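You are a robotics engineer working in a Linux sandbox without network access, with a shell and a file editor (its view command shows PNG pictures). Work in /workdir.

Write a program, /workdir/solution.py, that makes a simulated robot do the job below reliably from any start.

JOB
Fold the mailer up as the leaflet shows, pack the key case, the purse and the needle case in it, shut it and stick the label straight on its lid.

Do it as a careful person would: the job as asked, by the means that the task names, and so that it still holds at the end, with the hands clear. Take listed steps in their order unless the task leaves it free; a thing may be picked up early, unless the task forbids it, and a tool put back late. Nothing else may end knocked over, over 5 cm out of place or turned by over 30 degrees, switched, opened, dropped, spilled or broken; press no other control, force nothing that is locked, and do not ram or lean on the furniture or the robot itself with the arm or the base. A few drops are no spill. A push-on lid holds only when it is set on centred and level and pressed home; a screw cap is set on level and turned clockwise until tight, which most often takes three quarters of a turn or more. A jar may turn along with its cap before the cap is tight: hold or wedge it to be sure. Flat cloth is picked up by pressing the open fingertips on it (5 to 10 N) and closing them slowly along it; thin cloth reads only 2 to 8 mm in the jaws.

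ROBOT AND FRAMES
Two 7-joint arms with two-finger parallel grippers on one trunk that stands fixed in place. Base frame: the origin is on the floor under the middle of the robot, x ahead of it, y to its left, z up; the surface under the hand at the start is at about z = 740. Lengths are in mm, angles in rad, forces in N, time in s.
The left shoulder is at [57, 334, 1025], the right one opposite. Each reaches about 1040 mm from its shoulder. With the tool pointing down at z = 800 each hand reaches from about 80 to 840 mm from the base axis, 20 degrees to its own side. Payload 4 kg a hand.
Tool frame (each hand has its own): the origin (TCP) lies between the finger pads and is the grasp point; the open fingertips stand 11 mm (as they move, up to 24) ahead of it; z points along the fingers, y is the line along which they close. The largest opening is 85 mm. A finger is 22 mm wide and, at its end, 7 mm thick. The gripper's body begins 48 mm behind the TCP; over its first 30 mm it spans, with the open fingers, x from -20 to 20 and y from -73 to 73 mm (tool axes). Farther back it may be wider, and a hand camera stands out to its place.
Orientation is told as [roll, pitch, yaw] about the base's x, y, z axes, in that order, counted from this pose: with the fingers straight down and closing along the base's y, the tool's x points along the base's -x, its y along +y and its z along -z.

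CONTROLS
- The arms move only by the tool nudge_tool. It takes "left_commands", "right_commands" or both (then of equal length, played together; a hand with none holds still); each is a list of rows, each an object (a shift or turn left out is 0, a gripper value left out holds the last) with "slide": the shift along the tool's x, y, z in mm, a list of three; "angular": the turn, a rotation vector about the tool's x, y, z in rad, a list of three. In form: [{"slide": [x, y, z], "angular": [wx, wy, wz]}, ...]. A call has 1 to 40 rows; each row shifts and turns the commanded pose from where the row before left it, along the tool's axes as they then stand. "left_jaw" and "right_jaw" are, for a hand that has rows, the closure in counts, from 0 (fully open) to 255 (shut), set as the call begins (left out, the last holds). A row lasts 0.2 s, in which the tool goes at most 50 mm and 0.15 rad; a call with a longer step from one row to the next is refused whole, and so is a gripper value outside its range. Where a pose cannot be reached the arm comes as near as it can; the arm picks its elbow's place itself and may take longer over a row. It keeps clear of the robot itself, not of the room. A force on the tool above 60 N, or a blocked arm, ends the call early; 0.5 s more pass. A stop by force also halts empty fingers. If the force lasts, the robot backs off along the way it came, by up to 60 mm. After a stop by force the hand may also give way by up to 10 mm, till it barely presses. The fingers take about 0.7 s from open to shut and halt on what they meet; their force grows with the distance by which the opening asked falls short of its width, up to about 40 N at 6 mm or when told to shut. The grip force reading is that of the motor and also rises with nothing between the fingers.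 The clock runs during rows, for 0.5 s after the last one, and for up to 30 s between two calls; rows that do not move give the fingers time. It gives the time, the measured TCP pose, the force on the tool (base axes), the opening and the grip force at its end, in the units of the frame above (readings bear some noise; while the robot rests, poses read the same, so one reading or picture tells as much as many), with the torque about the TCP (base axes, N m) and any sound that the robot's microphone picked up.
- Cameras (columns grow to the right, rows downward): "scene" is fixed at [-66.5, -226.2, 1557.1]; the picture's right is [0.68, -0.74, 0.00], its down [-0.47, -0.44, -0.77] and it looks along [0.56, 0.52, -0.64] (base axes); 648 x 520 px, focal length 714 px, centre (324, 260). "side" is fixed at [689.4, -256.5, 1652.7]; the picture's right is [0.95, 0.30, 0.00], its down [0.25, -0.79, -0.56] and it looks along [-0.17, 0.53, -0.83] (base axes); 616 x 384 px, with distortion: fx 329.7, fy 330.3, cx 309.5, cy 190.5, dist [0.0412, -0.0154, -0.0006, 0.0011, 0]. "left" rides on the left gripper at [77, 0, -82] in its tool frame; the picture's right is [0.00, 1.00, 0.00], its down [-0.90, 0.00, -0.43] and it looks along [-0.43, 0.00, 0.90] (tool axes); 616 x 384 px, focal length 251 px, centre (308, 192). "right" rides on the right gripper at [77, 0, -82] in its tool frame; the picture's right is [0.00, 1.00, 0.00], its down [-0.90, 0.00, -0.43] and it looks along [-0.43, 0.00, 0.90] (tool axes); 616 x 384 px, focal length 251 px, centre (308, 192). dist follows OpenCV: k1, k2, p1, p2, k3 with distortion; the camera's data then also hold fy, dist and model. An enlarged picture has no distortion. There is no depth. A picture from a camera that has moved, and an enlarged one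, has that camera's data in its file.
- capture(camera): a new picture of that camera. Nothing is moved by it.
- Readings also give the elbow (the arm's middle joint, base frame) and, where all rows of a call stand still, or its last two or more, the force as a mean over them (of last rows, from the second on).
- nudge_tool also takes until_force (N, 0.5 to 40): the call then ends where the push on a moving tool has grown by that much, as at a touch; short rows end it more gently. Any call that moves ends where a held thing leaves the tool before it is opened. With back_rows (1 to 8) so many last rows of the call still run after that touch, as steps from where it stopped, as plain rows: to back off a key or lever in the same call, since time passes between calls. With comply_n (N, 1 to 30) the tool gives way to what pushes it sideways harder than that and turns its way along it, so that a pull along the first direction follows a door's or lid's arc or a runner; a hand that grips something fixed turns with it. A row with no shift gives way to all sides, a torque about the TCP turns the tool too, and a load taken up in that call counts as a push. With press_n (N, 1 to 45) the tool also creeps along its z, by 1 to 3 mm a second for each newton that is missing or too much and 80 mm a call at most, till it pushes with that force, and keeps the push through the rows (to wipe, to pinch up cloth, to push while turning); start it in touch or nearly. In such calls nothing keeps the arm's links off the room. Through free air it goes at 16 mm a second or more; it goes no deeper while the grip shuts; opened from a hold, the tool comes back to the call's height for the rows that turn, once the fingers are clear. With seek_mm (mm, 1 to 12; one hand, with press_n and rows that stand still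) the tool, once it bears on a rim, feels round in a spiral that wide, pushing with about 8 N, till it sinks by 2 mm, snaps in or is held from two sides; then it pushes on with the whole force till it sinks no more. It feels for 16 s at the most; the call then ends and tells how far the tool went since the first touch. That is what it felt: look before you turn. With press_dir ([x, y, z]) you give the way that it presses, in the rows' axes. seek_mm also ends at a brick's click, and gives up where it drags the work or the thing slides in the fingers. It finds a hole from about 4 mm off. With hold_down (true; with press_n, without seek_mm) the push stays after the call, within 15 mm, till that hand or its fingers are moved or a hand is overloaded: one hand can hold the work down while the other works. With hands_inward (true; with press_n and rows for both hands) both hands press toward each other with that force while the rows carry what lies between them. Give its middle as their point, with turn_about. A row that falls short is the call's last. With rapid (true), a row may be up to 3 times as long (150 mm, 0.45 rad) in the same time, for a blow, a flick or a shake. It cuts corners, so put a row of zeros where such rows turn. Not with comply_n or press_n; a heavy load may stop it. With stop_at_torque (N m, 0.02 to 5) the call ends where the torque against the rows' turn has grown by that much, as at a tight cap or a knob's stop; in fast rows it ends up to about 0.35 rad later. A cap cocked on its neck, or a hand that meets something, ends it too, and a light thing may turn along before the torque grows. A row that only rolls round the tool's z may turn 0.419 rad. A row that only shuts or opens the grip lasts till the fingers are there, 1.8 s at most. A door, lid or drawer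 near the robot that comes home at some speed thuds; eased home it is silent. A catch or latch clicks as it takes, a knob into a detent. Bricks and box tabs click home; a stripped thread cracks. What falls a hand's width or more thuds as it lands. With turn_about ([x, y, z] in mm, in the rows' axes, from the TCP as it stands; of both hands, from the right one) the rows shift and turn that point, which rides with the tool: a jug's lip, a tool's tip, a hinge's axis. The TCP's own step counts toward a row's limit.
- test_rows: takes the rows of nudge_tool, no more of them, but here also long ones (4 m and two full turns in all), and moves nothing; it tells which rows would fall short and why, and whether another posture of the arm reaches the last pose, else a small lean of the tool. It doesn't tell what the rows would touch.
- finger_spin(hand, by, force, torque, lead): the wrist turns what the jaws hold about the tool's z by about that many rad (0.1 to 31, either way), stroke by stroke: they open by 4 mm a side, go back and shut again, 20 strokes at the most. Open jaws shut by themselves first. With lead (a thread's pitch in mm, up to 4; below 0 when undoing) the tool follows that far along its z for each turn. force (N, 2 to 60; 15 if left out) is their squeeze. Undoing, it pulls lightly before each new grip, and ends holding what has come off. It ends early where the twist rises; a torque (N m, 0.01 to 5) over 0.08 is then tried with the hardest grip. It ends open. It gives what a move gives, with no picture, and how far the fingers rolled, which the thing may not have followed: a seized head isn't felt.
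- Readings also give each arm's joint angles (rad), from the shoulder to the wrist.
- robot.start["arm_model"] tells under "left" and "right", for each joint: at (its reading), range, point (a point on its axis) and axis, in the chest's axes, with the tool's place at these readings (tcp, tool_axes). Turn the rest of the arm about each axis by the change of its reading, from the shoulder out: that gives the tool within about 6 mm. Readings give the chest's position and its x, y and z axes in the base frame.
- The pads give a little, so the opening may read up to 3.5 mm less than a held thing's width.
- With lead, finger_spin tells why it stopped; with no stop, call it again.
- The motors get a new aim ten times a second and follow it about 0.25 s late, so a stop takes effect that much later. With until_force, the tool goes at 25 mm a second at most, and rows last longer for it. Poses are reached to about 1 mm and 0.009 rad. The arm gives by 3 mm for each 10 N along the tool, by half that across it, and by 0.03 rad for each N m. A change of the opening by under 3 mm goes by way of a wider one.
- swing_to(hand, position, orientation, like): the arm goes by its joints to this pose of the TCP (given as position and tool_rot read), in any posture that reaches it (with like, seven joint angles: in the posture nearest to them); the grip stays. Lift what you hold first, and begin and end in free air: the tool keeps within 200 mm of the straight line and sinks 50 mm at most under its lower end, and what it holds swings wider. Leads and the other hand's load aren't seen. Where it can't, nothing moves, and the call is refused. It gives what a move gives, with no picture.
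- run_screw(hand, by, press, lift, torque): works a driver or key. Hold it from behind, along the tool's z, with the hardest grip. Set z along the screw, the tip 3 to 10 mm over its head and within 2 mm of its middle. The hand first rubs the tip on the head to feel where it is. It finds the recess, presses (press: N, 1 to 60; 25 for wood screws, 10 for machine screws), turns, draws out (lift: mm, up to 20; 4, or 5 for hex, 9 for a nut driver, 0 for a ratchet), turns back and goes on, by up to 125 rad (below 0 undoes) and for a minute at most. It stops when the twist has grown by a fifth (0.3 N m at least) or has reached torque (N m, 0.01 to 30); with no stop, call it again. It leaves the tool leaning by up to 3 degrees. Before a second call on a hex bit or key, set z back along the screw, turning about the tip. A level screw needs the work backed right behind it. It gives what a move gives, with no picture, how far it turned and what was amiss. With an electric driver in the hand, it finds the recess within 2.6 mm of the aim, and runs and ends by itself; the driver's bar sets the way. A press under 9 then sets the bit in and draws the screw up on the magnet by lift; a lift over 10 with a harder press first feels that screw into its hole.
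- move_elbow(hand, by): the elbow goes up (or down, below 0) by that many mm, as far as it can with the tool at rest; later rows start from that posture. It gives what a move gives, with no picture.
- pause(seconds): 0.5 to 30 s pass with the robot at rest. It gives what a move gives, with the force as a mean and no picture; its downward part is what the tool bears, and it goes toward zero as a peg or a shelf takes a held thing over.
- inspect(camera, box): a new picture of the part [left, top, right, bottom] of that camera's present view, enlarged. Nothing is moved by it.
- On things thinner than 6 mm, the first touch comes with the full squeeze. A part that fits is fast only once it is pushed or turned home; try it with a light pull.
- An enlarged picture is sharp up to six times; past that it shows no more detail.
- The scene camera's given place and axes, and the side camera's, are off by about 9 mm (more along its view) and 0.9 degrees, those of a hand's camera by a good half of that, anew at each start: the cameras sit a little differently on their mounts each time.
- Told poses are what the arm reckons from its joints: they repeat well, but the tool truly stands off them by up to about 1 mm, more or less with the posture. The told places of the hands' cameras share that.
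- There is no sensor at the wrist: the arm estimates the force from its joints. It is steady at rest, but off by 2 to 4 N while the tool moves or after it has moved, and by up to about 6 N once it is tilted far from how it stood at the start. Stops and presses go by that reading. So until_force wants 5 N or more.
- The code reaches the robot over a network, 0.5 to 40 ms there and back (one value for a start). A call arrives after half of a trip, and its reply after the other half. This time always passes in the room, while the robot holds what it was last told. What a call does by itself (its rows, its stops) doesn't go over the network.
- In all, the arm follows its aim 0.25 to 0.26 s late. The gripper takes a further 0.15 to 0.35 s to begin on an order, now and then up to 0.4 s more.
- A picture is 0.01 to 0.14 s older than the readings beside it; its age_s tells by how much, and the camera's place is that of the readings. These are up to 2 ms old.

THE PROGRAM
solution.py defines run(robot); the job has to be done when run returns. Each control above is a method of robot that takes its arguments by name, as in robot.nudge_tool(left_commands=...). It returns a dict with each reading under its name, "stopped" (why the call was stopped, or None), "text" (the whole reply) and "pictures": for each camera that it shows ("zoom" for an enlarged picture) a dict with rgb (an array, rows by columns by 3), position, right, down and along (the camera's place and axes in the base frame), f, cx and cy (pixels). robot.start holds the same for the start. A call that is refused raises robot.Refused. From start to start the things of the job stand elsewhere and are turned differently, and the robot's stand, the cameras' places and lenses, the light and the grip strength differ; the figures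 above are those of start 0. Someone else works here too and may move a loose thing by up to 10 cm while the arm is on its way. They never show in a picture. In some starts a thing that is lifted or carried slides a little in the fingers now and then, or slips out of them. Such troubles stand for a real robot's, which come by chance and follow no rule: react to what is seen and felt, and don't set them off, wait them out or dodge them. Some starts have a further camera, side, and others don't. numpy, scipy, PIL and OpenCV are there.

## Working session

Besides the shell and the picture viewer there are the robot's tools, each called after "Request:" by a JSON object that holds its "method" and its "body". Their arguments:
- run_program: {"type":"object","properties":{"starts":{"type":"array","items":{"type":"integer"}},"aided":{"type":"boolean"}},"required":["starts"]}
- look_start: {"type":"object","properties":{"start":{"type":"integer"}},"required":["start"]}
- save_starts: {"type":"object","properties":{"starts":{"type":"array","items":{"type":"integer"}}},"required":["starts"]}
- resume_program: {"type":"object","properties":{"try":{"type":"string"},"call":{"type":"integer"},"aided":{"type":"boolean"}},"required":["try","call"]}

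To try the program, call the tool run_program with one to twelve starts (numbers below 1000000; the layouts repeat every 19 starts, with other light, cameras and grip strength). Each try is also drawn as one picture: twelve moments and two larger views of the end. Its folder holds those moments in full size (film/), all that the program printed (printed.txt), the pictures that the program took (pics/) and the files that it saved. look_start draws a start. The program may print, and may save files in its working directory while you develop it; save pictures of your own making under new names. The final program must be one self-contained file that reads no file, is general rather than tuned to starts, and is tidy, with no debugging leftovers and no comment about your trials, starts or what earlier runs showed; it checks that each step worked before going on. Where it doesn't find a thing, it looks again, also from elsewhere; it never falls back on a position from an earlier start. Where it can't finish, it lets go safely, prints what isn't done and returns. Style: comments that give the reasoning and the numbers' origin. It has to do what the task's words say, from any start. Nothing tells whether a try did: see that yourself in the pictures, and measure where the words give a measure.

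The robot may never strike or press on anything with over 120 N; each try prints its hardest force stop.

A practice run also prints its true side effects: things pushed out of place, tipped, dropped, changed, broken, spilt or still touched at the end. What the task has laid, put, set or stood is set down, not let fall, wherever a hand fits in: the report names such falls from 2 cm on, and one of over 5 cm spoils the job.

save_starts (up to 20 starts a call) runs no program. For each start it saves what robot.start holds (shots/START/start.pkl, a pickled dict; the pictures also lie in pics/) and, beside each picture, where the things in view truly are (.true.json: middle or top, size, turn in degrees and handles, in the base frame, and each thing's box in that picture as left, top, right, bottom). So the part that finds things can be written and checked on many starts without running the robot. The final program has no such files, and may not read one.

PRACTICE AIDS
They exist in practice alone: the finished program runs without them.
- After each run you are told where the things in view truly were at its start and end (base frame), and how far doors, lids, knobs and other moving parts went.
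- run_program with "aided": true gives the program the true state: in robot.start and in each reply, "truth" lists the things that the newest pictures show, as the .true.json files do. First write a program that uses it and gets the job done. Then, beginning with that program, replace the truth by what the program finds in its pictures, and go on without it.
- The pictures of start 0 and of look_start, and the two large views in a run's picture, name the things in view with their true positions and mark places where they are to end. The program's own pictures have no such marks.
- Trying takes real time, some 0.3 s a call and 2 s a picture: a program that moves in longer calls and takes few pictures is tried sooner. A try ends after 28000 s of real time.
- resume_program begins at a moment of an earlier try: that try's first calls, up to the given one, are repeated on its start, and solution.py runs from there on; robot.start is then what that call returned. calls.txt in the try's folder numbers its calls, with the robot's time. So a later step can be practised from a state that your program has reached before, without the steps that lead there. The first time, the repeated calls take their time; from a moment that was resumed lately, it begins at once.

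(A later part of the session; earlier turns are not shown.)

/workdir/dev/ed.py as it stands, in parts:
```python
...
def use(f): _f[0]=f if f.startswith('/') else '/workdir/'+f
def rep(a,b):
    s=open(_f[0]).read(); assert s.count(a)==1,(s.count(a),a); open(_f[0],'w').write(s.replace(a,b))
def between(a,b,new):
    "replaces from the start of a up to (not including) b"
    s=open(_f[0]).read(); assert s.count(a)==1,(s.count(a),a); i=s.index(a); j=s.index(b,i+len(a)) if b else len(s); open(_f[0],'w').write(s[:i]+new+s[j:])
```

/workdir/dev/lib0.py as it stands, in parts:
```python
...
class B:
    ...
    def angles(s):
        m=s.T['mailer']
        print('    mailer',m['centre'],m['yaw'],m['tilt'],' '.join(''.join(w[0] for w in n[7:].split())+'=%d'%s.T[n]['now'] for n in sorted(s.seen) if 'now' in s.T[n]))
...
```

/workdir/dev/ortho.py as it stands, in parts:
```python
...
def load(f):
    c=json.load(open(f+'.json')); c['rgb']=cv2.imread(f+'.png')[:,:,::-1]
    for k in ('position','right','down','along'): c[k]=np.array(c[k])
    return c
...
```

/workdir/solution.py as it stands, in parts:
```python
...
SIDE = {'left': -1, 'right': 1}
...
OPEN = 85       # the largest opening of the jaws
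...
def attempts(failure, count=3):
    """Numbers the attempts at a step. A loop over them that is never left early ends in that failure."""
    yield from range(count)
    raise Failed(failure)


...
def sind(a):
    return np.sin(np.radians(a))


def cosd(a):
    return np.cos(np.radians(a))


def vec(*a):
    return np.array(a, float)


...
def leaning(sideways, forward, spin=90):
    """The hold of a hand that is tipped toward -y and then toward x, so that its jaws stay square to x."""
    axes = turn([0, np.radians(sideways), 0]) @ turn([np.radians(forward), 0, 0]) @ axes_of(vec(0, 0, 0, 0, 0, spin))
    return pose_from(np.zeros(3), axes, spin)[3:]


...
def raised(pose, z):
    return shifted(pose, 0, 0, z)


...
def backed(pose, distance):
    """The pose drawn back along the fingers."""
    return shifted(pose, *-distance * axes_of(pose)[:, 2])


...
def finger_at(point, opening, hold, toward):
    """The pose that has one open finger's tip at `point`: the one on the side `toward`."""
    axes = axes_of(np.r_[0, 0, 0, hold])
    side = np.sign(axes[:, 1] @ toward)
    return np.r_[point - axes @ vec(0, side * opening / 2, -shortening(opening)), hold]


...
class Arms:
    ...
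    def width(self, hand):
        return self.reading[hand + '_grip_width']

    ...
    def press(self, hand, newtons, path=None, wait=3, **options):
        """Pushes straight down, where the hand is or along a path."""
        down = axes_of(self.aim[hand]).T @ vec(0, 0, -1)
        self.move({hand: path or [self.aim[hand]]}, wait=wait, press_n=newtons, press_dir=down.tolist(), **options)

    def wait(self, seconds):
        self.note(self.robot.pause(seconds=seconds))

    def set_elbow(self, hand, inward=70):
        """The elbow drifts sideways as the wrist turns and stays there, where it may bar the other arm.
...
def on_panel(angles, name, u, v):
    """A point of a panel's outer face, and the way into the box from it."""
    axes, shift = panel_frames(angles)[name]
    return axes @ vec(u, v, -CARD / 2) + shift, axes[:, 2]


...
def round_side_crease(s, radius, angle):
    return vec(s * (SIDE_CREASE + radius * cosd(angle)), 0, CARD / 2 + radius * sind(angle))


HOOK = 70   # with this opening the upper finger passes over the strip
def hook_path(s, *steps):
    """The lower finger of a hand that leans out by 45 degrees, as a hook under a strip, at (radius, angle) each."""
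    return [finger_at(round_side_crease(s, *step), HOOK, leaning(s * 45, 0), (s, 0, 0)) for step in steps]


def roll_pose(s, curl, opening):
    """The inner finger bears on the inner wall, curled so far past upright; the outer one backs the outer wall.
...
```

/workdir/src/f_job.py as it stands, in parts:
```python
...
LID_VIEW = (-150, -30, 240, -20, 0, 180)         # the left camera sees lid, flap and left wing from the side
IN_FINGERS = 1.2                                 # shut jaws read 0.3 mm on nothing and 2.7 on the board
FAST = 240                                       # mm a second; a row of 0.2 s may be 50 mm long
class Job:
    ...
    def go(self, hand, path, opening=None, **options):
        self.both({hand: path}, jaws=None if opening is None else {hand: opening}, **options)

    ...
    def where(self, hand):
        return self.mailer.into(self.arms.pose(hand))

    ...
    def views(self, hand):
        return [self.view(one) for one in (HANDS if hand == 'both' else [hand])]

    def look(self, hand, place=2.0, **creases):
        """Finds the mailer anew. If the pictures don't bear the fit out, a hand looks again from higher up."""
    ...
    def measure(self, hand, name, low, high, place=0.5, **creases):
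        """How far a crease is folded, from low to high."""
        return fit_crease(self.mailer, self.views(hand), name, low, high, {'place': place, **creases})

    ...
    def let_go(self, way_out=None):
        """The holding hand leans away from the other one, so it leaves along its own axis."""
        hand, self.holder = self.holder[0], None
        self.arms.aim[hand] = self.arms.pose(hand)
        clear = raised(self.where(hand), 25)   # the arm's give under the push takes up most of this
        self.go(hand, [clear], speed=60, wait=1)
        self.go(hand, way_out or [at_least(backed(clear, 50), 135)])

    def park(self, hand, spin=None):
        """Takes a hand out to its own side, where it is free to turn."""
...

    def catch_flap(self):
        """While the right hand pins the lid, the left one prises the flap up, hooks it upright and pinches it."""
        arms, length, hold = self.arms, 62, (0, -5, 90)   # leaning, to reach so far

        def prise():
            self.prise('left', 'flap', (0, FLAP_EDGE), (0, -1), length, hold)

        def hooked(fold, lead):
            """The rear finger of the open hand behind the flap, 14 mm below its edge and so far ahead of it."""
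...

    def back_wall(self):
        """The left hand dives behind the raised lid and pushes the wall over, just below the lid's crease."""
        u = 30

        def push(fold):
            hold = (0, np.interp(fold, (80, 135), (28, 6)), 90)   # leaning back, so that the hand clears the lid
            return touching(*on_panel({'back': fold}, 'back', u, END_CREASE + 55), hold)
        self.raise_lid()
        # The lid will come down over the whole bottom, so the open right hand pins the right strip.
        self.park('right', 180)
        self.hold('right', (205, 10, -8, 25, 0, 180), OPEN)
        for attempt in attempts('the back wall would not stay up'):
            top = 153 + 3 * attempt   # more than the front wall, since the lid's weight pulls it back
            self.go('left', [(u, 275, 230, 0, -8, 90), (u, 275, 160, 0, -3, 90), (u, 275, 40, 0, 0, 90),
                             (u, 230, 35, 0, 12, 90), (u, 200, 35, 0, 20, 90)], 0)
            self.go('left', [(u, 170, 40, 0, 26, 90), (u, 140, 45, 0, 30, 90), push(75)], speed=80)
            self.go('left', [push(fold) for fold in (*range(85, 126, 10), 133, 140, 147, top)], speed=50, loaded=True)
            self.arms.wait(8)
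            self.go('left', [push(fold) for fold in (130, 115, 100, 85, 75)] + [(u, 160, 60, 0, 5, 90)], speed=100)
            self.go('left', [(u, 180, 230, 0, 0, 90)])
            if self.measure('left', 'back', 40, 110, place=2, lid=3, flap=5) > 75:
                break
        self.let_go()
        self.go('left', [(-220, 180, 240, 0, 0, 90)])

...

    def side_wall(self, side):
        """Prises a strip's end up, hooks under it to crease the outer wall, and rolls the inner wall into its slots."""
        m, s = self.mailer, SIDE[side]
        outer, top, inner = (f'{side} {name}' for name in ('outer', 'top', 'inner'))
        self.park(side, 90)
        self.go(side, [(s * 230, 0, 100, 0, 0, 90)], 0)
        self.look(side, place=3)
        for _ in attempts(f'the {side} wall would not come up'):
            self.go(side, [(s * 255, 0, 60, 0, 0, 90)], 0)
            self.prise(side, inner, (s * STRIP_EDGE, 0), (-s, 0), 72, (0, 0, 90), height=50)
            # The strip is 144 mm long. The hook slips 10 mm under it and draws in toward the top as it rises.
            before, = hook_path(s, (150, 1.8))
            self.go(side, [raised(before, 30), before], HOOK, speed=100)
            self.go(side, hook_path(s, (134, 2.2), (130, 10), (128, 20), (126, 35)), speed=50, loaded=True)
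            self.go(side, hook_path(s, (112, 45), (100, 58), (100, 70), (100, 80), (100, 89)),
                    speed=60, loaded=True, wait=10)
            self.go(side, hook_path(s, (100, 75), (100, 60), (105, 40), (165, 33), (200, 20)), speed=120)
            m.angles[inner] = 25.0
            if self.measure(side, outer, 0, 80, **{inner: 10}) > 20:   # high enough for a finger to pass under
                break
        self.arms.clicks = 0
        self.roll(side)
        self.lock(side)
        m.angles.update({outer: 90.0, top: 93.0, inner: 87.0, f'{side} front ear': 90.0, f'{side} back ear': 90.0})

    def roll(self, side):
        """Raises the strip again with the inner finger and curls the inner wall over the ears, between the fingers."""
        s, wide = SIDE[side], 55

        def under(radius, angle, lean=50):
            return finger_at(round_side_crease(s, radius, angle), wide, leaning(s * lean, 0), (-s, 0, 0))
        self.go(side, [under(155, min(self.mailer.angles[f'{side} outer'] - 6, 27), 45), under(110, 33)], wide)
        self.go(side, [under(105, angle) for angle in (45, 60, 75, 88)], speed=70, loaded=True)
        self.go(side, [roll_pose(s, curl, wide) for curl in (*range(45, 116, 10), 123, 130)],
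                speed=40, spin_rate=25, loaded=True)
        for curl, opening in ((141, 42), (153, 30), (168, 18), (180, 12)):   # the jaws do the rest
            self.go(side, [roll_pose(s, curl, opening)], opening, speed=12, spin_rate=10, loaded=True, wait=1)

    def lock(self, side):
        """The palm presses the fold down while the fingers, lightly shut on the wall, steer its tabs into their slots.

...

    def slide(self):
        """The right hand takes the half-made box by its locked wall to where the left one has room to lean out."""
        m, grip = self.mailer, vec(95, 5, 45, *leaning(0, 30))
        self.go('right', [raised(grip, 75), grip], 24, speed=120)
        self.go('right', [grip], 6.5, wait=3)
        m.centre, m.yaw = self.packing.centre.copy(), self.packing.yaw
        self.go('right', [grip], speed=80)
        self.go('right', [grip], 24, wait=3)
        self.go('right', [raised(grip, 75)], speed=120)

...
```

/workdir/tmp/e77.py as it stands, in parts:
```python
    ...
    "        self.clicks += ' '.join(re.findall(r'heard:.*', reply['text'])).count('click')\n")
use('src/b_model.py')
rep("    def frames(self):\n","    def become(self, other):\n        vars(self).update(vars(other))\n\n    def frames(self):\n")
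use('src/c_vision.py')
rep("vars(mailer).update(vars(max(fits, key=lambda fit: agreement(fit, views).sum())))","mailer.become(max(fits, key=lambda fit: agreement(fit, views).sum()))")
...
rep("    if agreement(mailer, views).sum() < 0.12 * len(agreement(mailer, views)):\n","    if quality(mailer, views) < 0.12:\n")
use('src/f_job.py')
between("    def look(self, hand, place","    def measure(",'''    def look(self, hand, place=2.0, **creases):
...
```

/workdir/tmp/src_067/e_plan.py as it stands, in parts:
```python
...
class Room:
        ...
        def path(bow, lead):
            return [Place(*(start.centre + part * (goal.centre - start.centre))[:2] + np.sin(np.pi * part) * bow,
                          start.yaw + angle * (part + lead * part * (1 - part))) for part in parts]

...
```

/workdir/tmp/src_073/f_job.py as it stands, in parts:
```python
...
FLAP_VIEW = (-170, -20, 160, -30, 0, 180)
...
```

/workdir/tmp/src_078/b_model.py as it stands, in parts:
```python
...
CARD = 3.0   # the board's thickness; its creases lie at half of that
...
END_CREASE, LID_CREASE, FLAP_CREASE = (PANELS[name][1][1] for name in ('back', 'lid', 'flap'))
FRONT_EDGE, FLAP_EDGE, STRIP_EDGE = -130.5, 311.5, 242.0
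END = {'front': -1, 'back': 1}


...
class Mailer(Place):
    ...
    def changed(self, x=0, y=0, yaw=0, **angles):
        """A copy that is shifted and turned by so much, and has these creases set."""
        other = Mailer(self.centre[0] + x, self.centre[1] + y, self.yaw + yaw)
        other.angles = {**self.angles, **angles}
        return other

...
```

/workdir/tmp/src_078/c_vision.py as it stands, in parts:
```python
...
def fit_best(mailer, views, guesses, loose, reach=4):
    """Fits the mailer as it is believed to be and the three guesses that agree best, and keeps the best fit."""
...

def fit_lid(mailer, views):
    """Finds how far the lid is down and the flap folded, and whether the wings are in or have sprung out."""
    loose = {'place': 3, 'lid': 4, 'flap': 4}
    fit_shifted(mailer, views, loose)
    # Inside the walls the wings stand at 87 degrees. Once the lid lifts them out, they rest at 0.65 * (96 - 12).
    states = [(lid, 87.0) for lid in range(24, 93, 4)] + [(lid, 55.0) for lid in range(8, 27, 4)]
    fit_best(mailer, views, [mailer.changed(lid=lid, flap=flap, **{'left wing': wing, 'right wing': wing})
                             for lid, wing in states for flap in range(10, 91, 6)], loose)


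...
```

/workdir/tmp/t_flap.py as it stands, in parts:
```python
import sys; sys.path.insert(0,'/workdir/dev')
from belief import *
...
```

View /workdir/tmp/m.png

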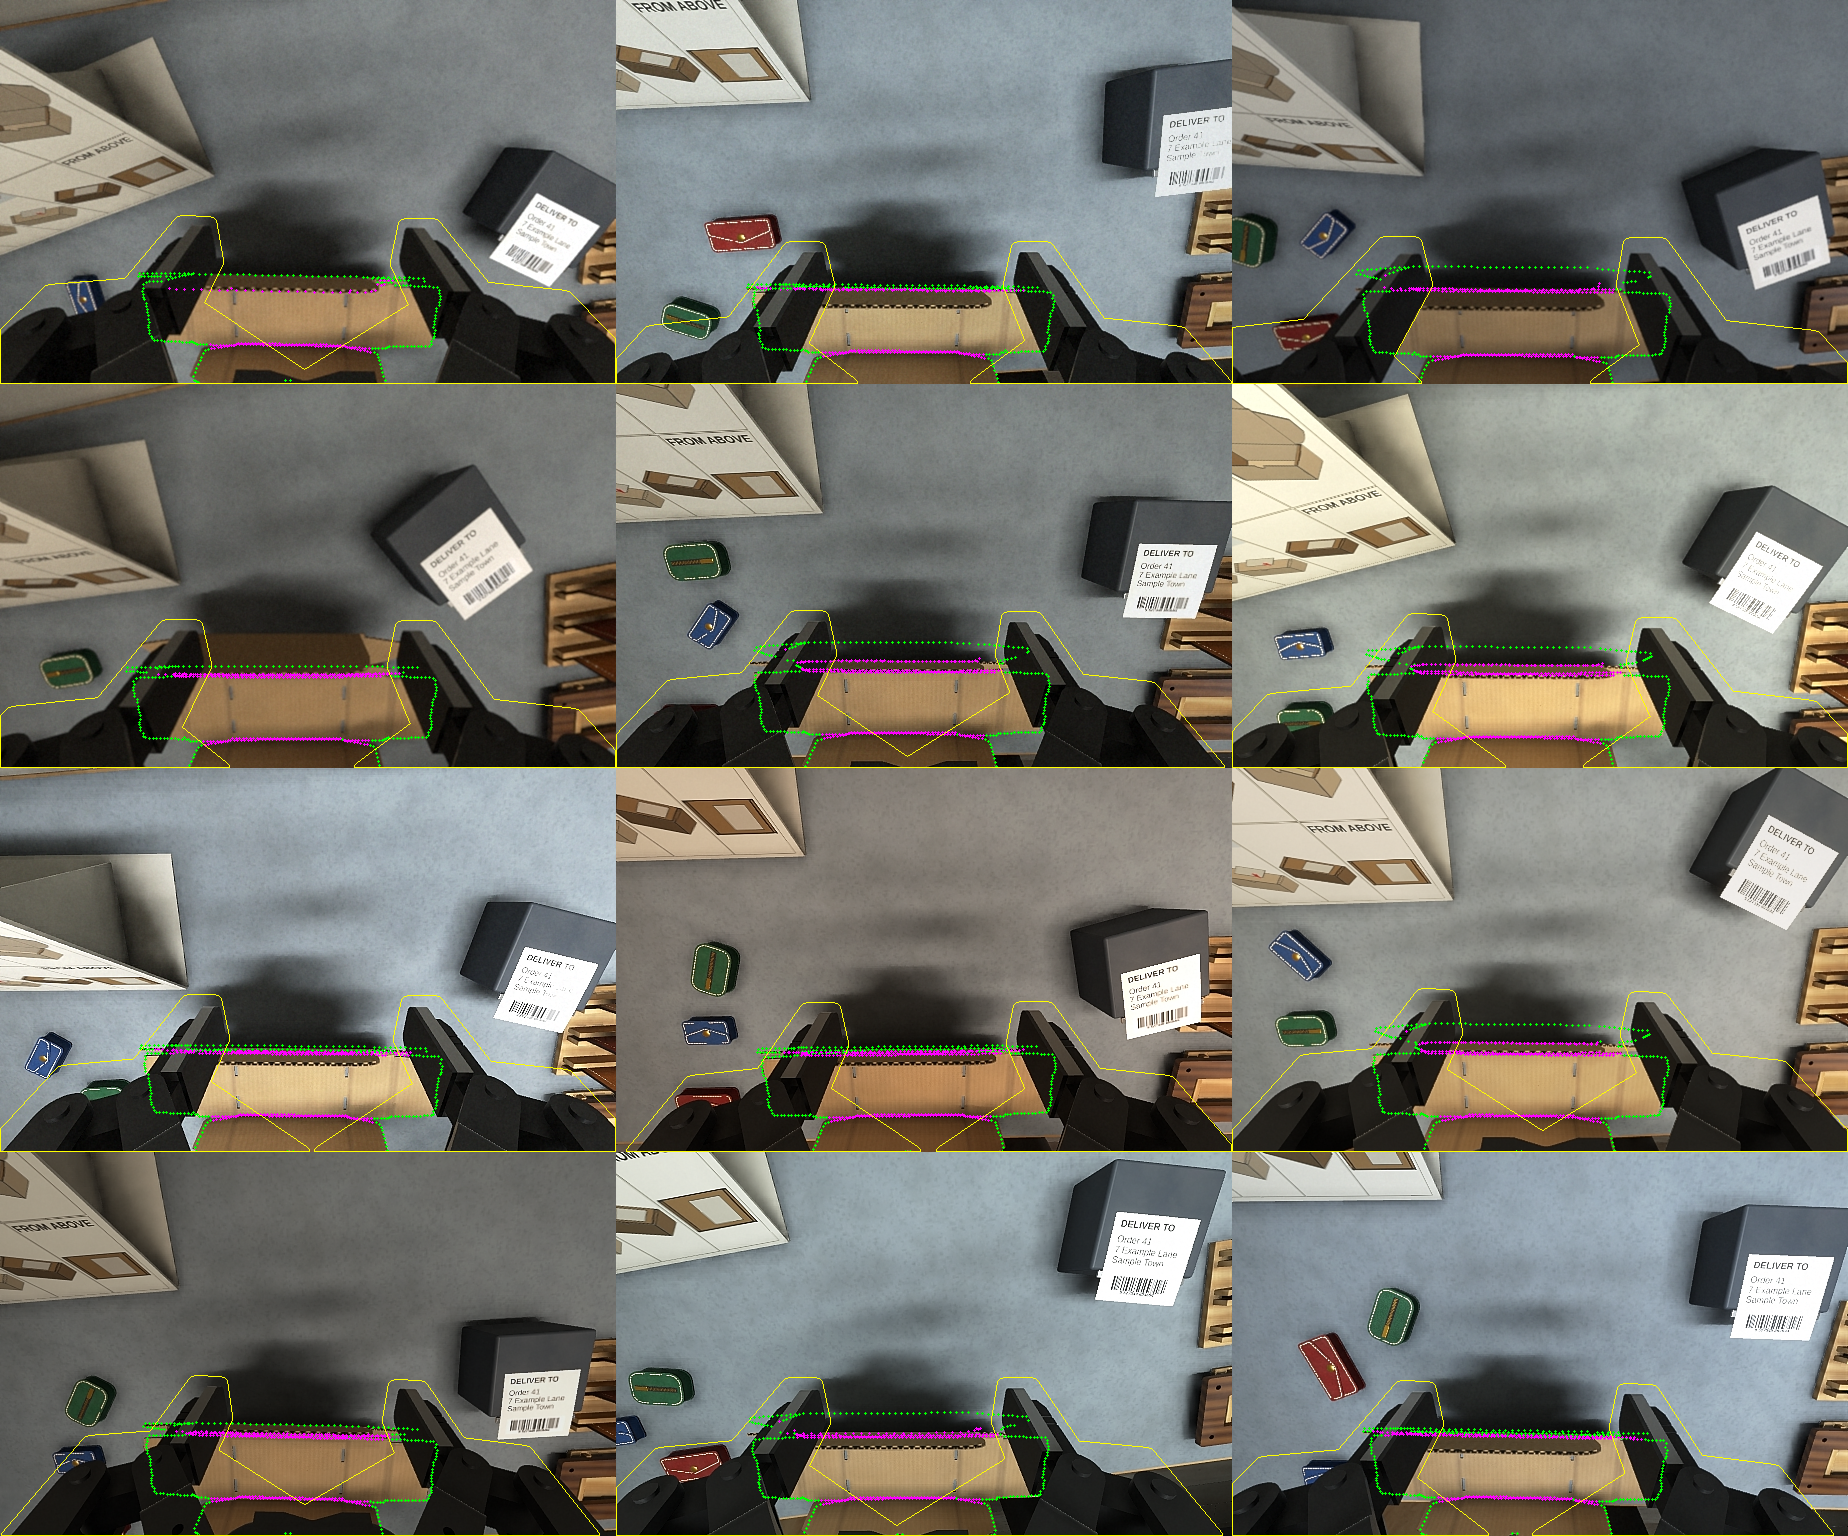

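```bash
cd /workdir && cat > tmp/scan_roll.py <<'EOF'
import pickle,glob
cnt=lambda o:int(round((85.3-o)/0.336))
for R in sorted(glob.glob('runs/07[016]_start*')+glob.glob('runs/06[789]_start*')):
    try: T=pickle.load(open(R+'/trace.pkl','rb'))
    except Exception as e: continue
    out=[]
    for h in ('right','left'):
        for i,(n,name,r,k) in enumerate(T):
            if k.get(h+'_jaw')==cnt(42):
                seq=[t for t in T[i-3:i+14] if t[1]=='nudge_tool']
                out.append(h[0]+' '+' '.join('%.0f'%t[2][h+'_grip_width']+('*' if 'click' in t[2].get('heard','') else '') for t in seq))
    print(R[5:].ljust(13),' | '.join(o.ljust(58) for o in out))
EOF
python tmp/scan_roll.py
```

```text
067_start19   r 56 56 56 42 42 31 22 16 14 28 14 9 9* 19 24 24 24        | r 56 56 42 42 31 22 16 14 28 14 9 9* 19 24 24 24 24        | l 55 55 53 41 30 21 15 14 14 9 10* 19 24 24 24 24 24      
067_start21   r 55 55 56 51 32 30 30 20 14 14 13 9 9* 19 24 24 24        | l 55 55 56 50 28 20 14 13 14 13 9 10* 20 25 25 25 25      
067_start22   
067_start24   
067_start26   
067_start29   
067_start33   r 56 56 57 48 30 20 14 14 13 9 10* 10 10 10 10 10 10       | l 56 55 58 57 56 54 51 18 14 14 9 10* 19 24 24 24 24      
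067_start36   r 55 55 58 42 31 20 14 14 14 10 10* 10 10 9 19 24 24       | l 55 55 56 44 30 21 10 14 13 13 9 10* 20 25 25 25 25      
068_start26   r 56 56 56 50 31 44 20 14 13 14 13 9 10* 10 9 19 24        | l 56 56 56 51 32 30 21 15 14 14 9 10* 20 25 25 25 25      
068_start38   r 55 55 56 50 32 32 23 17 15 14 10 10* 10 10 19 24 24      | l 55 56 56 42 31 21 15 14 14 13 9 10* 19 24 24 24 24      
068_start40   r 55 55 56 40 30 30 18 16 14 14 14 9 10 19* 24 24 24       | l 56 56 56 58 43 30 30 20 14 14 13 15 13 9 10* 20 25       | l 56 56 58 43 30 30 20 14 14 13 15 13 9 10* 20 25 24      
068_start41   r 55 55 56 42 31 20 15 16 14 14 9 10 20* 24 24 24 24       | l 55 55 56 43 30 20 15 13 13 13 9 10* 19 24 24 24 24      
068_start43   
068_start48   r 55 55 56 43 31 20 15 14 14 9 10* 10 10 19 24 24 24       | l 55 56 57 41 31 20 13 14 14 13 13 13 9 10* 19 24 24      
068_start52   r 55 55 56 51 31 31 21 16 15 14 10 12* 10 20 24 24 24      | l 55 55 56 43 43 30 22 17 14 13 9 10* 19 24 24 24 24       | l 55 56 43 43 30 22 17 14 13 9 10* 19 24 24 24 24 24      
068_start55   r 55 55 55 42 42 30 30 20 14 13 27 14 9 10* 20 24 25       | r 55 55 42 42 30 30 20 14 13 27 14 9 10* 20 24 25 25       | l 55 55 56 40 30 20 14 14 14 14 9 10* 19 24 24 24 24      
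069_start39   r 55 55 57 42 32 21 15 15 15 10 10* 10 10 19 24 24 24      | l 55 55 56 43 31 21 17 18 16 9 10* 19 24 24 24 24 24      
069_start42   r 55 55 55 42 30 19 16 14 13 13 12 9 9* 19 24 24 24        | l 55 55 55 42 30 20 14 17 20 14 10 10* 19 24 24 24 24     
069_start44   r 55 55 56 43 43 30 20 16 14 13 9 9* 19 24 24 24 24        | r 55 56 43 43 30 20 16 14 13 9 9* 19 24 24 24 24 24        | l 55 55 55 42 30 20 14 13 27 13 9 10* 19 24 24 24 24      
069_start47   r 55 55 56 43 31 21 15 14 14 10 10* 9 19 24 24 24 24       | l 56 56 56 43 31 21 16 14 13 13 9 10* 19 24 24 24 24      
069_start50   r 55 55 56 43 32 21 16 14 14 10 10* 9 19 24 24 24 24       | l 55 55 56 42 42 30 30 20 15 14 13 13 9 9* 20 25 25        | l 55 56 42 42 30 30 20 15 14 13 13 9 9* 20 25 25 25       
069_start53   r 55 55 56 42 31 20 14 13 14 9 10 20 15 12 12 9 10         | l 56 56 56 42 42 31 31 20 13 13 12 12 9 10* 19 24 24       | l 56 56 42 42 31 31 20 13 13 12 12 9 10* 19 24 24 24      
069_start56   
069_start60   r 55 55 55 41 31 20 20 13 14 14 9 10* 19 24 24 24 24       | l 55 55 56 42 30 17 14 13 13 13 9 10* 20 25 25 25 25      
070_start57   r 55 55 55 42 42 33 19 11 13 13 13 9 9* 19 24 24 24        | r 55 55 42 42 33 19 11 13 13 13 9 9* 19 24 24 24 24        | l 55 55 55 40 43 30 20 16 14 13 13 12 9 10* 19 24 25       | l 55 55 40 43 30 20 16 14 13 13 12 9 10* 19 24 25 24      
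070_start62   r 55 55 56 41 29 19 19 14 16 12 12 9 10* 20 25 25 25       | l 55 55 56 41 29 15 13 14 15 13 12 9 10* 19 24 24 24      
070_start63   r 55 55 56 42 31 21 14 14 13 9 10* 10 19 24 24 24 24       | l 55 55 56 43 43 31 21 14 14 13 13 14 10 10* 19 24 24      | l 55 56 43 43 31 21 14 14 13 13 14 10 10* 19 24 24 24     
070_start64   r 55 56 56 41 31 20 15 15 15 10 10* 9 20 24 24 24 24       | l 56 56 56 42 30 21 14 14 13 14 9 10* 20 25 25 25 25      
070_start65   r 55 55 57 44 32 23 16 15 14 11 11 19 16 13 13 9 10        | l 55 55 56 52 32 32 22 16 14 13 10 9* 19 24 24 24 24      
070_start66   r 55 55 55 43 31 21 14 13 13 9 9* 19 24 24 24 24 24        | l 55 55 56 42 42 31 21 17 17 16 9 10* 19 24 24 24 24       | l 55 56 42 42 31 21 17 17 16 9 10* 19 24 24 24 24 24      
070_start67   r 55 55 56 42 29 31 20 15 14 13 9 10* 20 25 25 25 25       | l 55 55 56 43 29 21 15 13 13 9 10* 19 24 24 24 24 24      
070_start70   r 55 55 55 42 42 31 20 17 14 14 14 9 9* 19 24 24 24        | r 55 55 42 42 31 20 17 14 14 14 9 9* 19 24 24 24 24        | l 55 55 55 42 31 30 21 11 16 14 13 9 10* 20 25 25 25      
070_start71   r 55 56 56 51 32 31 22 18 15 14 10 10 10* 10 10 19 24      | l 55 55 56 43 31 24 23 17 14 14 10 9* 19 24 24 24 24      
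070_start72   
070_start73   
070_start74   r 56 56 58 43 30 20 15 14 14 10 10* 9 19 24 24 24 24       | l 55 55 55 41 30 20 14 14 13 13 9 10* 19 24 24 24 24      
071_start62   r 55 55 56 43 43 30 20 15 14 14 9 10 9 10 20* 24 24        | r 55 56 43 43 30 20 15 14 14 9 10 9 10 20* 24 24 24        | l 55 55 56 43 30 30 19 17 14 15 12 16 12 9 10* 20 24      
071_start63   r 55 55 56 42 42 31 20 16 13 12 12 9 10* 20 25 25 25       | r 55 56 42 42 31 20 16 13 12 12 9 10* 20 25 25 25 25       | l 55 55 56 50 31 31 21 15 14 13 13 9 10* 20 25 25 25      
071_start66   r 55 55 56 42 42 31 21 15 14 14 10 10* 9 19 24 24 24       | r 55 56 42 42 31 21 15 14 14 10 10* 9 19 24 24 24 24       | l 55 55 55 42 30 21 16 16 15 10 10* 19 24 24 24 24 24     
071_start67   r 55 55 56 51 31 31 20 14 14 14 9 10* 9 19 24 24 24        | l 56 56 56 42 30 20 15 13 13 9 10* 19 24 24 24 24 24      
071_start70   r 55 55 55 42 31 21 14 17 13 13 9 9* 19 24 24 24 24        | l 55 55 56 43 31 20 17 16 15 10 10* 19 25 25 25 25 25     
071_start72   r 55 55 56 43 43 31 19 19 14 13 13 13 9 10* 19 25 25       | r 55 56 43 43 31 19 19 14 13 13 13 9 10* 19 25 25 25       | l 55 55 56 43 43 29 31 20 12 13 13 12 9 10* 19 24 24       | l 55 56 43 43 29 31 20 12 13 13 12 9 10* 19 24 24 24      
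071_start73   r 55 55 56 40 42 29 30 20 14 13 13 13 9 10* 9 19 24        | r 55 56 40 42 29 30 20 14 13 13 13 9 10* 9 19 24 24        | l 55 55 56 41 43 30 20 14 14 14 10 10* 19 24 24 24 24      | l 55 56 41 43 30 20 14 14 14 10 10* 19 24 24 24 24 24     
071_start74   r 55 55 57 43 30 20 14 14 14 9 10 20* 24 24 24 24 24       | l 55 55 56 41 30 19 14 14 13 13 13 9 10* 19 24 24 24      
071_start78   r 55 55 56 42 42 30 20 31 13 13 13 13 9 10* 20 24 24       | r 55 56 42 42 30 20 31 13 13 13 13 9 10* 20 24 24 24       | l 55 55 56 42 42 30 20 18 16 14 16 13 9 10 9 9 19*         | l 55 56 42 42 30 20 18 16 14 16 13 9 10 9 9 19* 24        
071_start80   r 55 55 55 41 27 19 14 13 12 14 13 13 9 10* 10 10 19       | l 55 55 56 42 42 29 21 16 14 14 14 14 9 10* 19 24 24       | l 55 56 42 42 29 21 16 14 14 14 14 9 10* 19 24 24 24      
071_start84   r 55 55 56 42 30 21 14 14 14 9 9* 19 24 24 24 24 24        | l 56 56 56 58 43 30 30 21 14 14 13 27 13 9 10* 20 25       | l 56 56 58 43 30 30 21 14 14 13 27 13 9 10* 20 25 25      
071_start87   r 56 56 56 51 31 31 21 14 14 13 9 9* 19 25 25 25 25        | l 55 55 56 42 31 22 14 14 13 15 9 10* 19 24 24 24 24      
076_start88   r 55 55 56 43 43 30 20 13 13 13 13 9 10* 10 19 24 24       | r 55 56 43 43 30 20 13 13 13 13 9 10* 10 19 24 24 24       | l 55 55 56 41 31 20 14 13 13 13 9 10* 20 25 25 25 25      
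076_start89   r 55 55 56 42 42 31 21 14 14 14 9 10* 9 19 24 24 24        | r 55 56 42 42 31 21 14 14 14 9 10* 9 19 24 24 24 24        | l 56 56 56 41 42 31 20 14 14 20 14 9 10* 19 24 24 24       | l 56 56 41 42 31 20 14 14 20 14 9 10* 19 24 24 24 24      
076_start90   r 55 55 56 42 42 31 31 20 15 14 14 9 9* 19 24 24 24        | r 55 56 42 42 31 31 20 15 14 14 9 9* 19 24 24 24 24        | l 55 55 56 40 30 30 21 14 27 14 13 9 10* 20 25 25 25      
076_start91   r 56 56 57 43 43 30 19 14 14 14 9 9 20* 25 25 25 25        | r 56 57 43 43 30 19 14 14 14 9 9 20* 25 25 25 25 25        | l 55 55 56 41 29 20 15 14 13 13 12 9 9* 19 25 25 25       
076_start92   r 55 55 56 42 42 43 30 19 19 12 13 13 9 10* 20 24 24       | r 55 56 42 42 43 30 19 19 12 13 13 9 10* 20 24 24 24       | r 56 42 42 43 30 19 19 12 13 13 9 10* 20 24 24 24 24       | l 55 55 56 42 42 30 31 21 14 13 14 9 10* 20 24 24 24       | l 55 56 42 42 30 31 21 14 13 14 9 10* 20 24 24 24 24      
076_start93   r 55 55 56 42 31 17 14 14 14 9 9* 19 24 24 24 24 24        | l 55 55 56 42 42 30 20 16 14 16 13 13 9 10* 19 24 24       | l 55 56 42 42 30 20 16 14 16 13 13 9 10* 19 24 24 24      
076_start94   r 55 55 57 42 32 21 14 14 13 9 13* 10 19 24 24 24 24       | l 55 55 53 43 43 30 19 14 17 28 13 9 10* 20 25 25 25       | l 55 53 43 43 30 19 14 17 28 13 9 10* 20 25 25 25 25      
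076_start95   r 55 55 56 50 32 21 14 14 14 9 9 9 9 19* 24 24 24          | l 55 55 56 56 43 44 32 23 17 14 14 10 10* 20 25 24 24      | l 55 56 56 43 44 32 23 17 14 14 10 10* 20 25 24 24 24      | l 56 56 43 44 32 23 17 14 14 10 10* 20 25 24 24 24 24     
076_start96   r 55 55 56 41 30 27 15 14 13 9 10* 20 24 24 24 24 24       | l 55 55 56 41 29 22 16 13 13 12 9 10* 19 24 24 24 24      
076_start97   r 55 55 56 43 43 30 17 16 14 14 13 9 10* 20 25 25 25       | r 55 56 43 43 30 17 16 14 14 13 9 10* 20 25 25 25 25       | l 55 55 56 40 31 16 17 14 14 14 9 10* 20 25 25 25 25      
076_start98   r 55 55 56 42 31 20 15 13 13 13 9 10* 9 19 24 24 24        | l 56 56 56 43 46 21 18 18 16 10 10* 20 24 24 24 24 24     
076_start99   r 55 55 56 42 30 20 14 14 14 9 9* 19 24 24 24 24 24        | l 56 56 56 42 30 30 20 14 14 14 9 10* 19 24 24 24 24      
```

```bash
cd /workdir && cat > tmp/edit1.py <<'EOF'
import sys; sys.path.insert(0,'/workdir/dev')
from ed import *
use('src/f_job.py')
between('    def side_wall(self, side):','    def slide(self):','''    def side_wall(self, side):
        """Creases a strip, rolls it in and locks it. A strip that gets out of hand is let go and rolled anew."""
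        m, s = self.mailer, SIDE[side]
        outer, top, inner = strip_of(side)
        self.park(side, 90)
        self.go(side, [(s * 230, 0, 100, 0, 0, 90)], 0)
        self.look(side, place=3)
        self.arms.clicks = 0
        for _ in attempts(f'the {side} wall did not lock', 4):
            self.raise_strip(side)
            if self.roll(side) and self.lock(side):
                break
            self.free_strip(side)
        m.angles.update({outer: 90.0, top: 93.0, inner: 87.0, f'{side} front ear': 90.0, f'{side} back ear': 90.0})

    def raise_strip(self, side):
        """Prises a strip's end up and hooks under it to crease the outer wall, till a finger can pass under it."""
        m, s = self.mailer, SIDE[side]
        outer, _, inner = strip_of(side)
        for _ in attempts(f'the {side} wall would not come up', 4):
            if m.angles[outer] > 20:
                return
            self.go(side, [(s * 255, 0, 60, 0, 0, 90)], 0)
            self.prise(side, inner, (s * STRIP_EDGE, 0), (-s, 0), 72, (0, 0, 90), height=50)
            # The strip is 144 mm long. The hook slips 10 mm under it and draws in toward the top as it rises.
            before, = hook_path(s, (150, 1.8))
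            self.go(side, [raised(before, 30), before], HOOK, speed=100)
            self.go(side, hook_path(s, (134, 2.2), (130, 10), (128, 20), (126, 35)), speed=50, loaded=True)
            self.go(side, hook_path(s, (112, 45), (100, 58), (100, 70), (100, 80), (100, 89)),
                    speed=60, loaded=True, wait=10)
            self.go(side, hook_path(s, (100, 75), (100, 60), (105, 40), (165, 33), (200, 20)), speed=120)
            m.angles[inner] = 25.0
            self.measure(side, outer, 0, 80, **{inner: 10})

    def roll(self, side):
        """Raises the strip with the inner finger and curls the inner wall over the ears, between the fingers.

        Gives whether the jaws have shut on the doubled wall.
        """
        arms, s, wide = self.arms, SIDE[side], 55
        outer, top, inner = (self.mailer.angles[name] for name in strip_of(side))
        # The finger bears 32 mm beyond the top; on a strip that is bent already, that is farther round and in.
        bent = np.clip(top + inner, 35, 110)
        upright = np.interp(bent, (35, 110), (105, 75)), np.interp(bent, (35, 110), (88, 108))

        def under(radius, angle, lean=50):
            return finger_at(round_side_crease(s, radius, angle), wide, leaning(s * lean, 0), (-s, 0, 0))
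        self.go(side, [under(155, min(outer - 6, 27), 45), under(110, 33)], wide)
        self.go(side, [under(*step) for step in np.linspace((105, 45), upright, 4)], speed=70, loaded=True)
        self.go(side, [roll_pose(s, curl, wide) for curl in (*range(45, 116, 10), 123, 130) if curl > bent],
                speed=40, spin_rate=25, loaded=True)
        for curl, opening in ((141, 42), (153, 30), (168, 18), (180, 12)):   # the jaws do the rest
            if arms.width(side) > wide + 7:   # the 68 mm inner wall may lie edge to edge in them, and would buckle
                break
            self.go(side, [roll_pose(s, curl, opening)], opening, speed=12, spin_rate=10, loaded=True, wait=1)
        return arms.width(side) < 35

    def lock(self, side):
        """The palm presses the fold down while the fingers, lightly shut on the wall, steer its tabs into their slots.

        Upright, the fingertips would reach the bottom before the palm reached the wall, so the hand leans by 30.
        Gives whether both tabs have clicked home.
        """
        arms, seat = self.arms, vec(SIDE[side] * 94, 5, 20, *leaning(0, 30))
        for _ in range(3):
            self.go(side, [seat], 12, speed=30, spin_rate=15, loaded=True)
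            arms.press(side, 6)
            self.go(side, [self.where(side)], 6.5, wait=4, loaded=True)   # about 12 N on the 9.8 mm wall
            arms.press(side, 45, wait=8)
            arms.press(side, 45, wait=4, jaws={side: 19})
            if arms.clicks >= 2:
                break
            self.go(side, [raised(self.where(side), 30)], 14, speed=40)
        self.go(side, [raised(self.where(side), 14)], 24, speed=40)
        self.go(side, [raised(seat, 100)], speed=120)
        return arms.clicks >= 2

    def free_strip(self, side):
        """Lets a strip go, and finds the box anew and how far the strip has sprung back."""
        m, here = self.mailer, self.where(side)
        outer, top, inner = strip_of(side)
        self.go(side, [here], OPEN, wait=3)
        self.go(side, [backed(here, 90), (SIDE[side] * 230, 0, 140, 0, 0, 90)], speed=80)
        m.angles.update({outer: 48.0, top: 0.0, inner: 70.0})   # where they rest after folds of 86 and 120
        self.look(side, place=3, **{outer: 10, inner: 15})

''')
between('    def catch_flap(self):','    def back_wall(self):','''    def pinch_flap(self, slope):
        """The left hand hooks the flap upright from that slope and pinches it; gives whether it has it."""
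        (_, v, z), _ = on_panel(self.mailer.angles, 'flap', 0, FLAP_CREASE)

        def hooked(slope, lead):
            """The rear finger of the open hand behind the flap, 14 mm below its edge and so far ahead of it."""
            edge = v + FLAP_LENGTH * cosd(slope) + CARD / 2 * sind(slope)
            return vec(0, edge - lead - OPEN / 2, z + max(6, FLAP_LENGTH * sind(slope) - 14) - 11, 0, 0, 180)
        slope = min(slope, 62)   # from there on it stands between the fingers as it is
        behind = hooked(slope, -8)
        self.go('left', [raised(behind, 30), behind, hooked(slope, 4)], speed=50, loaded=True)
        self.go('left', [hooked(step, 4) for step in np.arange(slope, 66, 5)], speed=25, loaded=True)
        self.go('left', [(0, v, z + PINCHED, 0, 0, 180)], 0, speed=45, wait=4, loaded=True)
        return self.arms.width('left') > IN_FINGERS

    def catch_flap(self):
        """While the right hand pins the lid, the left one prises the flap up and takes it."""
        hold = (0, -5, 90)   # leaning, to reach so far

        def prise():
            self.prise('left', 'flap', (0, FLAP_EDGE), (0, -1), FLAP_LENGTH, hold)
        self.go('right', [(130, 60, 135, 25, -28, 90)])
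        self.go('left', [(-40, -60, 130, 0, 0, 90), (-30, 200, 110, 0, 0, 90), (0, 290, 100, *hold)], 0)
        self.hold('right', (0, LID_CREASE + 24.8, 7, 25, -28, 90), over=30)
        self.look('left', place=4)
        self.go('left', [(0, 325, 30, *hold)])
        prise()
        for _ in attempts('the flap was not caught'):
            self.go('left', [(0, 290, 70, 0, 0, 90), (0, 275, 70, 0, 0, 180)], OPEN)
            self.arms.set_elbow('left')
            if self.pinch_flap(12):
                break
            self.go('left', [(0, 275, 90, 0, 0, 180), (0, 290, 90, *hold)])
            if self.measure('left', 'flap', 0, 70, place=2) < 10:
                self.go('left', [(0, 325, 30, *hold)], 0)
                prise()
        self.let_go()

    def pull_lid(self):
        """Pulls the back wall up by the flap, with the lid taut: a push on the lid would bend its crease instead."""
        def pull(fold):
            taut = FLAP_CREASE - END_CREASE + 0.8
            return vec(0, END_CREASE + taut * cosd(fold), PINCHED + taut * sind(fold), 0, -max(0, fold - 90) / 2, 180)
        # At 116 degrees the lid is about to meet the holding hand; that leaves the wall at about 55.
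        folds = [fold for fold in (*range(0, 101, 10), 108, 116) if fold >= self.mailer.angles['back']]
        self.go('left', [*map(pull, folds)], speed=80, loaded=True)
        self.arms.wait(6)
        self.go('left', [pull(fold) for fold in (108, 100, 90, 80, 72)], speed=120, loaded=True)
        self.go('left', [pull(72)], OPEN, wait=3)
        self.go('left', [raised(pull(72), 40)])

    def raise_lid(self):
        """The pull also straightens the flap. If that slid in the fingers, it stays bent, in the hands' way later."""
        m = self.mailer
        self.catch_flap()
        self.park('right', 270)
        self.hold('right', (50, -20, 7, 45, -12, 270))
        self.pull_lid()
        for _ in attempts('the back wall did not come up', 4):
            self.go('left', [FLAP_VIEW], OPEN)
            fit_raised_lid(m, self.views('left'))
            if m.angles['back'] > 40 and m.angles['flap'] < 25:
                break
            (_, v, z), _ = on_panel(m.angles, 'flap', 0, FLAP_CREASE)
            self.go('left', [(0, v, z + 110, 0, 0, 180)])
            if self.pinch_flap(m.angles['back'] + m.angles['lid'] + m.angles['flap']):
                self.pull_lid()
            else:
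                self.go('left', [raised(self.where('left'), 70)], OPEN)
        self.go('left', [(30, 255, 245, 0, -12, 90)])
        self.let_go()

''')
rep('''IN_FINGERS = 1.2 ''','''FLAP_VIEW = (-70, 110, 280, -20, 0, 180)         # and from here while the lid is only half up
PINCHED = 38                                     # the fingertips hold the flap so far from its crease
IN_FINGERS = 1.2 ''')
use('src/b_model.py')
rep('''END = {'front': -1, 'back': 1}
''','''FLAP_LENGTH = FLAP_EDGE - FLAP_CREASE
END = {'front': -1, 'back': 1}


def strip_of(side):
    return [f'{side} {name}' for name in ('outer', 'top', 'inner')]
''')
use('src/c_vision.py')
rep('''def fit_lid(mailer, views):''','''def fit_raised_lid(mailer, views):
    """Finds how far the back wall has come up and how far the flap is bent."""
    guesses = [mailer.changed(back=back, lid=1, flap=flap) for back in range(0, 70, 4) for flap in range(10, 71, 12)]
    fit_best(mailer, views, guesses, {'place': 2, 'back': 4, 'lid': 3, 'flap': 6})


def fit_lid(mailer, views):''')
EOF
cat dev/ed.py; python tmp/edit1.py; grep -n "FLAP_LENGTH\|PINCHED" src/*.py | head -20; cat tmp/extra_103.py 2>/dev/null | head -5; tail -30 runs/080_start103/solution.py; cat runs/080_start103/printed.txt | head -30
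```

```text
"usage: from ed import *; use(file); rep(a,b)"
_f=[None]
def use(f): _f[0]=f if f.startswith('/') else '/workdir/'+f
def rep(a,b):
    s=open(_f[0]).read(); assert s.count(a)==1,(s.count(a),a); open(_f[0],'w').write(s.replace(a,b))
def between(a,b,new):
    "replaces from the start of a up to (not including) b"
    s=open(_f[0]).read(); assert s.count(a)==1,(s.count(a),a); i=s.index(a); j=s.index(b,i+len(a)) if b else len(s); open(_f[0],'w').write(s[:i]+new+s[j:])
src/b_model.py:59:FLAP_LENGTH = FLAP_EDGE - FLAP_CREASE
src/f_job.py:16:PINCHED = 38                                     # the fingertips hold the flap so far from its crease
src/f_job.py:414:            edge = v + FLAP_LENGTH * cosd(slope) + CARD / 2 * sind(slope)
src/f_job.py:415:            return vec(0, edge - lead - OPEN / 2, z + max(6, FLAP_LENGTH * sind(slope) - 14) - 11, 0, 0, 180)
src/f_job.py:420:        self.go('left', [(0, v, z + PINCHED, 0, 0, 180)], 0, speed=45, wait=4, loaded=True)
src/f_job.py:428:            self.prise('left', 'flap', (0, FLAP_EDGE), (0, -1), FLAP_LENGTH, hold)
src/f_job.py:450:            return vec(0, END_CREASE + taut * cosd(fold), PINCHED + taut * sind(fold), 0, -max(0, fold - 90) / 2, 180)
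    except Exception:
        log(traceback.format_exc()); print(traceback.format_exc()[-400:])
    finally:
        pickle.dump(job.records, open('records.pkl', 'wb')); pickle.dump(spy.trace, open('trace.pkl', 'wb'))

import zlib
B106 = pickle.loads(base64.b64decode('gASVPAMAAAAAAAB9lCiMAWOUjBZudW1weS5fY29yZS5tdWx0aWFycmF5lIwMX3JlY29uc3RydWN0lJOUjAVudW1weZSMB25kYXJyYXmUk5RLAIWUQwFilIeUUpQoSwFLA4WUaAWMBWR0eXBllJOUjAJmOJSJiIeUUpQoSwOMATyUTk5OSv////9K/////0sAdJRiiUMY3HfUszIrfUC8ORRxoZx0QAAAAAAAIIdAlHSUYowDeWF3lGgCjAZzY2FsYXKUk5RoEUMI1IL68GeZV8CUhpRSlIwGYW5nbGVzlH2UKIwFZnJvbnSUS1eMBGJhY2uUS1eMA2xpZJRLAowEZmxhcJRLCowKbGVmdCBvdXRlcpRHAAAAAAAAAACMCGxlZnQgdG9wlEcAAAAAAAAAAIwKbGVmdCBpbm5lcpRHAAAAAAAAAACMDmxlZnQgZnJvbnQgZWFylEtXjA1sZWZ0IGJhY2sgZWFylEtXjAlsZWZ0IHdpbmeURwAAAAAAAAAAjAtyaWdodCBvdXRlcpRoGGgRQwgjYA9RyMFBQJSGlFKUjAlyaWdodCB0b3CURwAAAAAAAAAAjAtyaWdodCBpbm5lcpRoGGgRQwhSrDnSpos+QJSGlFKUjA9yaWdodCBmcm9udCBlYXKUS1eMDnJpZ2h0IGJhY2sgZWFylEtXjApyaWdodCB3aW5nlEcAAAAAAAAAAHWMBGNhbXOUfZQojARsZWZ0lGgEaAdLAIWUaAmHlFKUKEsBSwaFlGgRiUMwjLkYSubW2b+kov0vgqX2P3/newwk2ug/MPqaHH7Jtj9YQNMPvXPkv08V/zVtUsa/lHSUYmgEaAdLAIWUaAmHlFKUKEsBSwOFlGgOjAJmNJSJiIeUUpQoSwNoEk5OTkr/////Sv////9LAHSUYolDDEnMpUCqGNK9ThxdPJR0lGKGlIwFcmlnaHSUaARoB0sAhZRoCYeUUpQoSwFLBoWUaBGJQzAUUBIB+RgOwAssPmff3RrAcoz/5aWc47+CnenBcoHKP+k3OOFZYdY/jLeChqgW5T+UdJRiaARoB0sAhZRoCYeUUpQoSwFLA4WUaEOJQwwahaNA2c+xvTGAXjyUdJRihpR1dS4='))
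def probe(job, what):
    spy = job.spy; T = {}
    for c in ('scene', 'right', 'left'):
        spy.capture(camera=c); T.update(spy.new)
    t = true_mailer(T); a = job.arms
    print(what, 't%.1f' % spy.t, t and (t.centre[:2], '%.1f' % t.yaw), 'tilt', T.get('mailer', {}).get('tilt'), {short(n): round(T[k]['now']) for n, k in TRUE.items() if k in T and abs(T[k]['now']) > 1})
    for h in HANDS: print('   ', h, t and t.into(a.pose(h)), 'F', t and t.local(t.centre + a.force(h)), 'w', a.width(h), np.round(a.reading[h + '_joint angles'], 2).tolist(), a.reading[h + '_elbow'])
def run(robot):
    spy = Spy(robot); job = Dev(spy); a = job.arms
    if robot.start['t'] < 300:
        probe(job, 'top'); return
    job.mailer = m = Mailer(*B106['c'][:2], B106['yaw']); m.angles = B106['angles']
    a.aim = {'left': a.pose('left', 90), 'right': a.pose('right', 0)}; job.holder = 'left', 0, 32
    probe(job, 'start')
    side, s, wide = 'right', 1, 55
    def under(radius, angle, lean=50):
        return finger_at(round_side_crease(s, radius, angle), wide, leaning(s * lean, 0), (-s, 0, 0))
    job.go(side, [under(155, min(m.angles[f'{side} outer'] - 6, 27), 45), under(110, 33)], wide); probe(job, 'under')
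    job.go(side, [under(105, angle) for angle in (45, 60, 75, 88)], speed=70, loaded=True); probe(job, 'up'); print('aim', m.into(a.aim[side]))
    for curls in ((45, 55), (65, 75), (85, 95), (105, 115), (123, 130)):
        job.go(side, [roll_pose(s, curl, wide) for curl in curls], speed=40, spin_rate=25, loaded=True); probe(job, curls); print('aim', m.into(a.aim[side]))
    for curl, opening in ((141, 42), (153, 30), (168, 18), (180, 12)):
        job.go(side, [roll_pose(s, curl, opening)], opening, speed=12, spin_rate=10, loaded=True, wait=1); probe(job, curl)
top t0.0 (array([461. , 310.8]), '-101.2') tilt 0 {'front': 84, 'back': 90, 'lid': 13, 'flap': 52, 'rfe': -7}
    left [  1.1 -17.9 210.9   0.2 -13.8 180.2] F [-3.7 -1.8  5.2] w 5.6 [0.5, 0.1, 0.55, 2.06, -0.14, 0.78, -1.25] [100.8, 315.0, 1443.1]
    right [ 50.6 -17.4   7.1  46.2 -12.  270.6] F [10.9 -3.9 32.7] w 0.0 [0.84, 0.98, -0.16, 1.8, 0.11, -0.45, 1.96] [297.0, -75.1, 1261.0]
```

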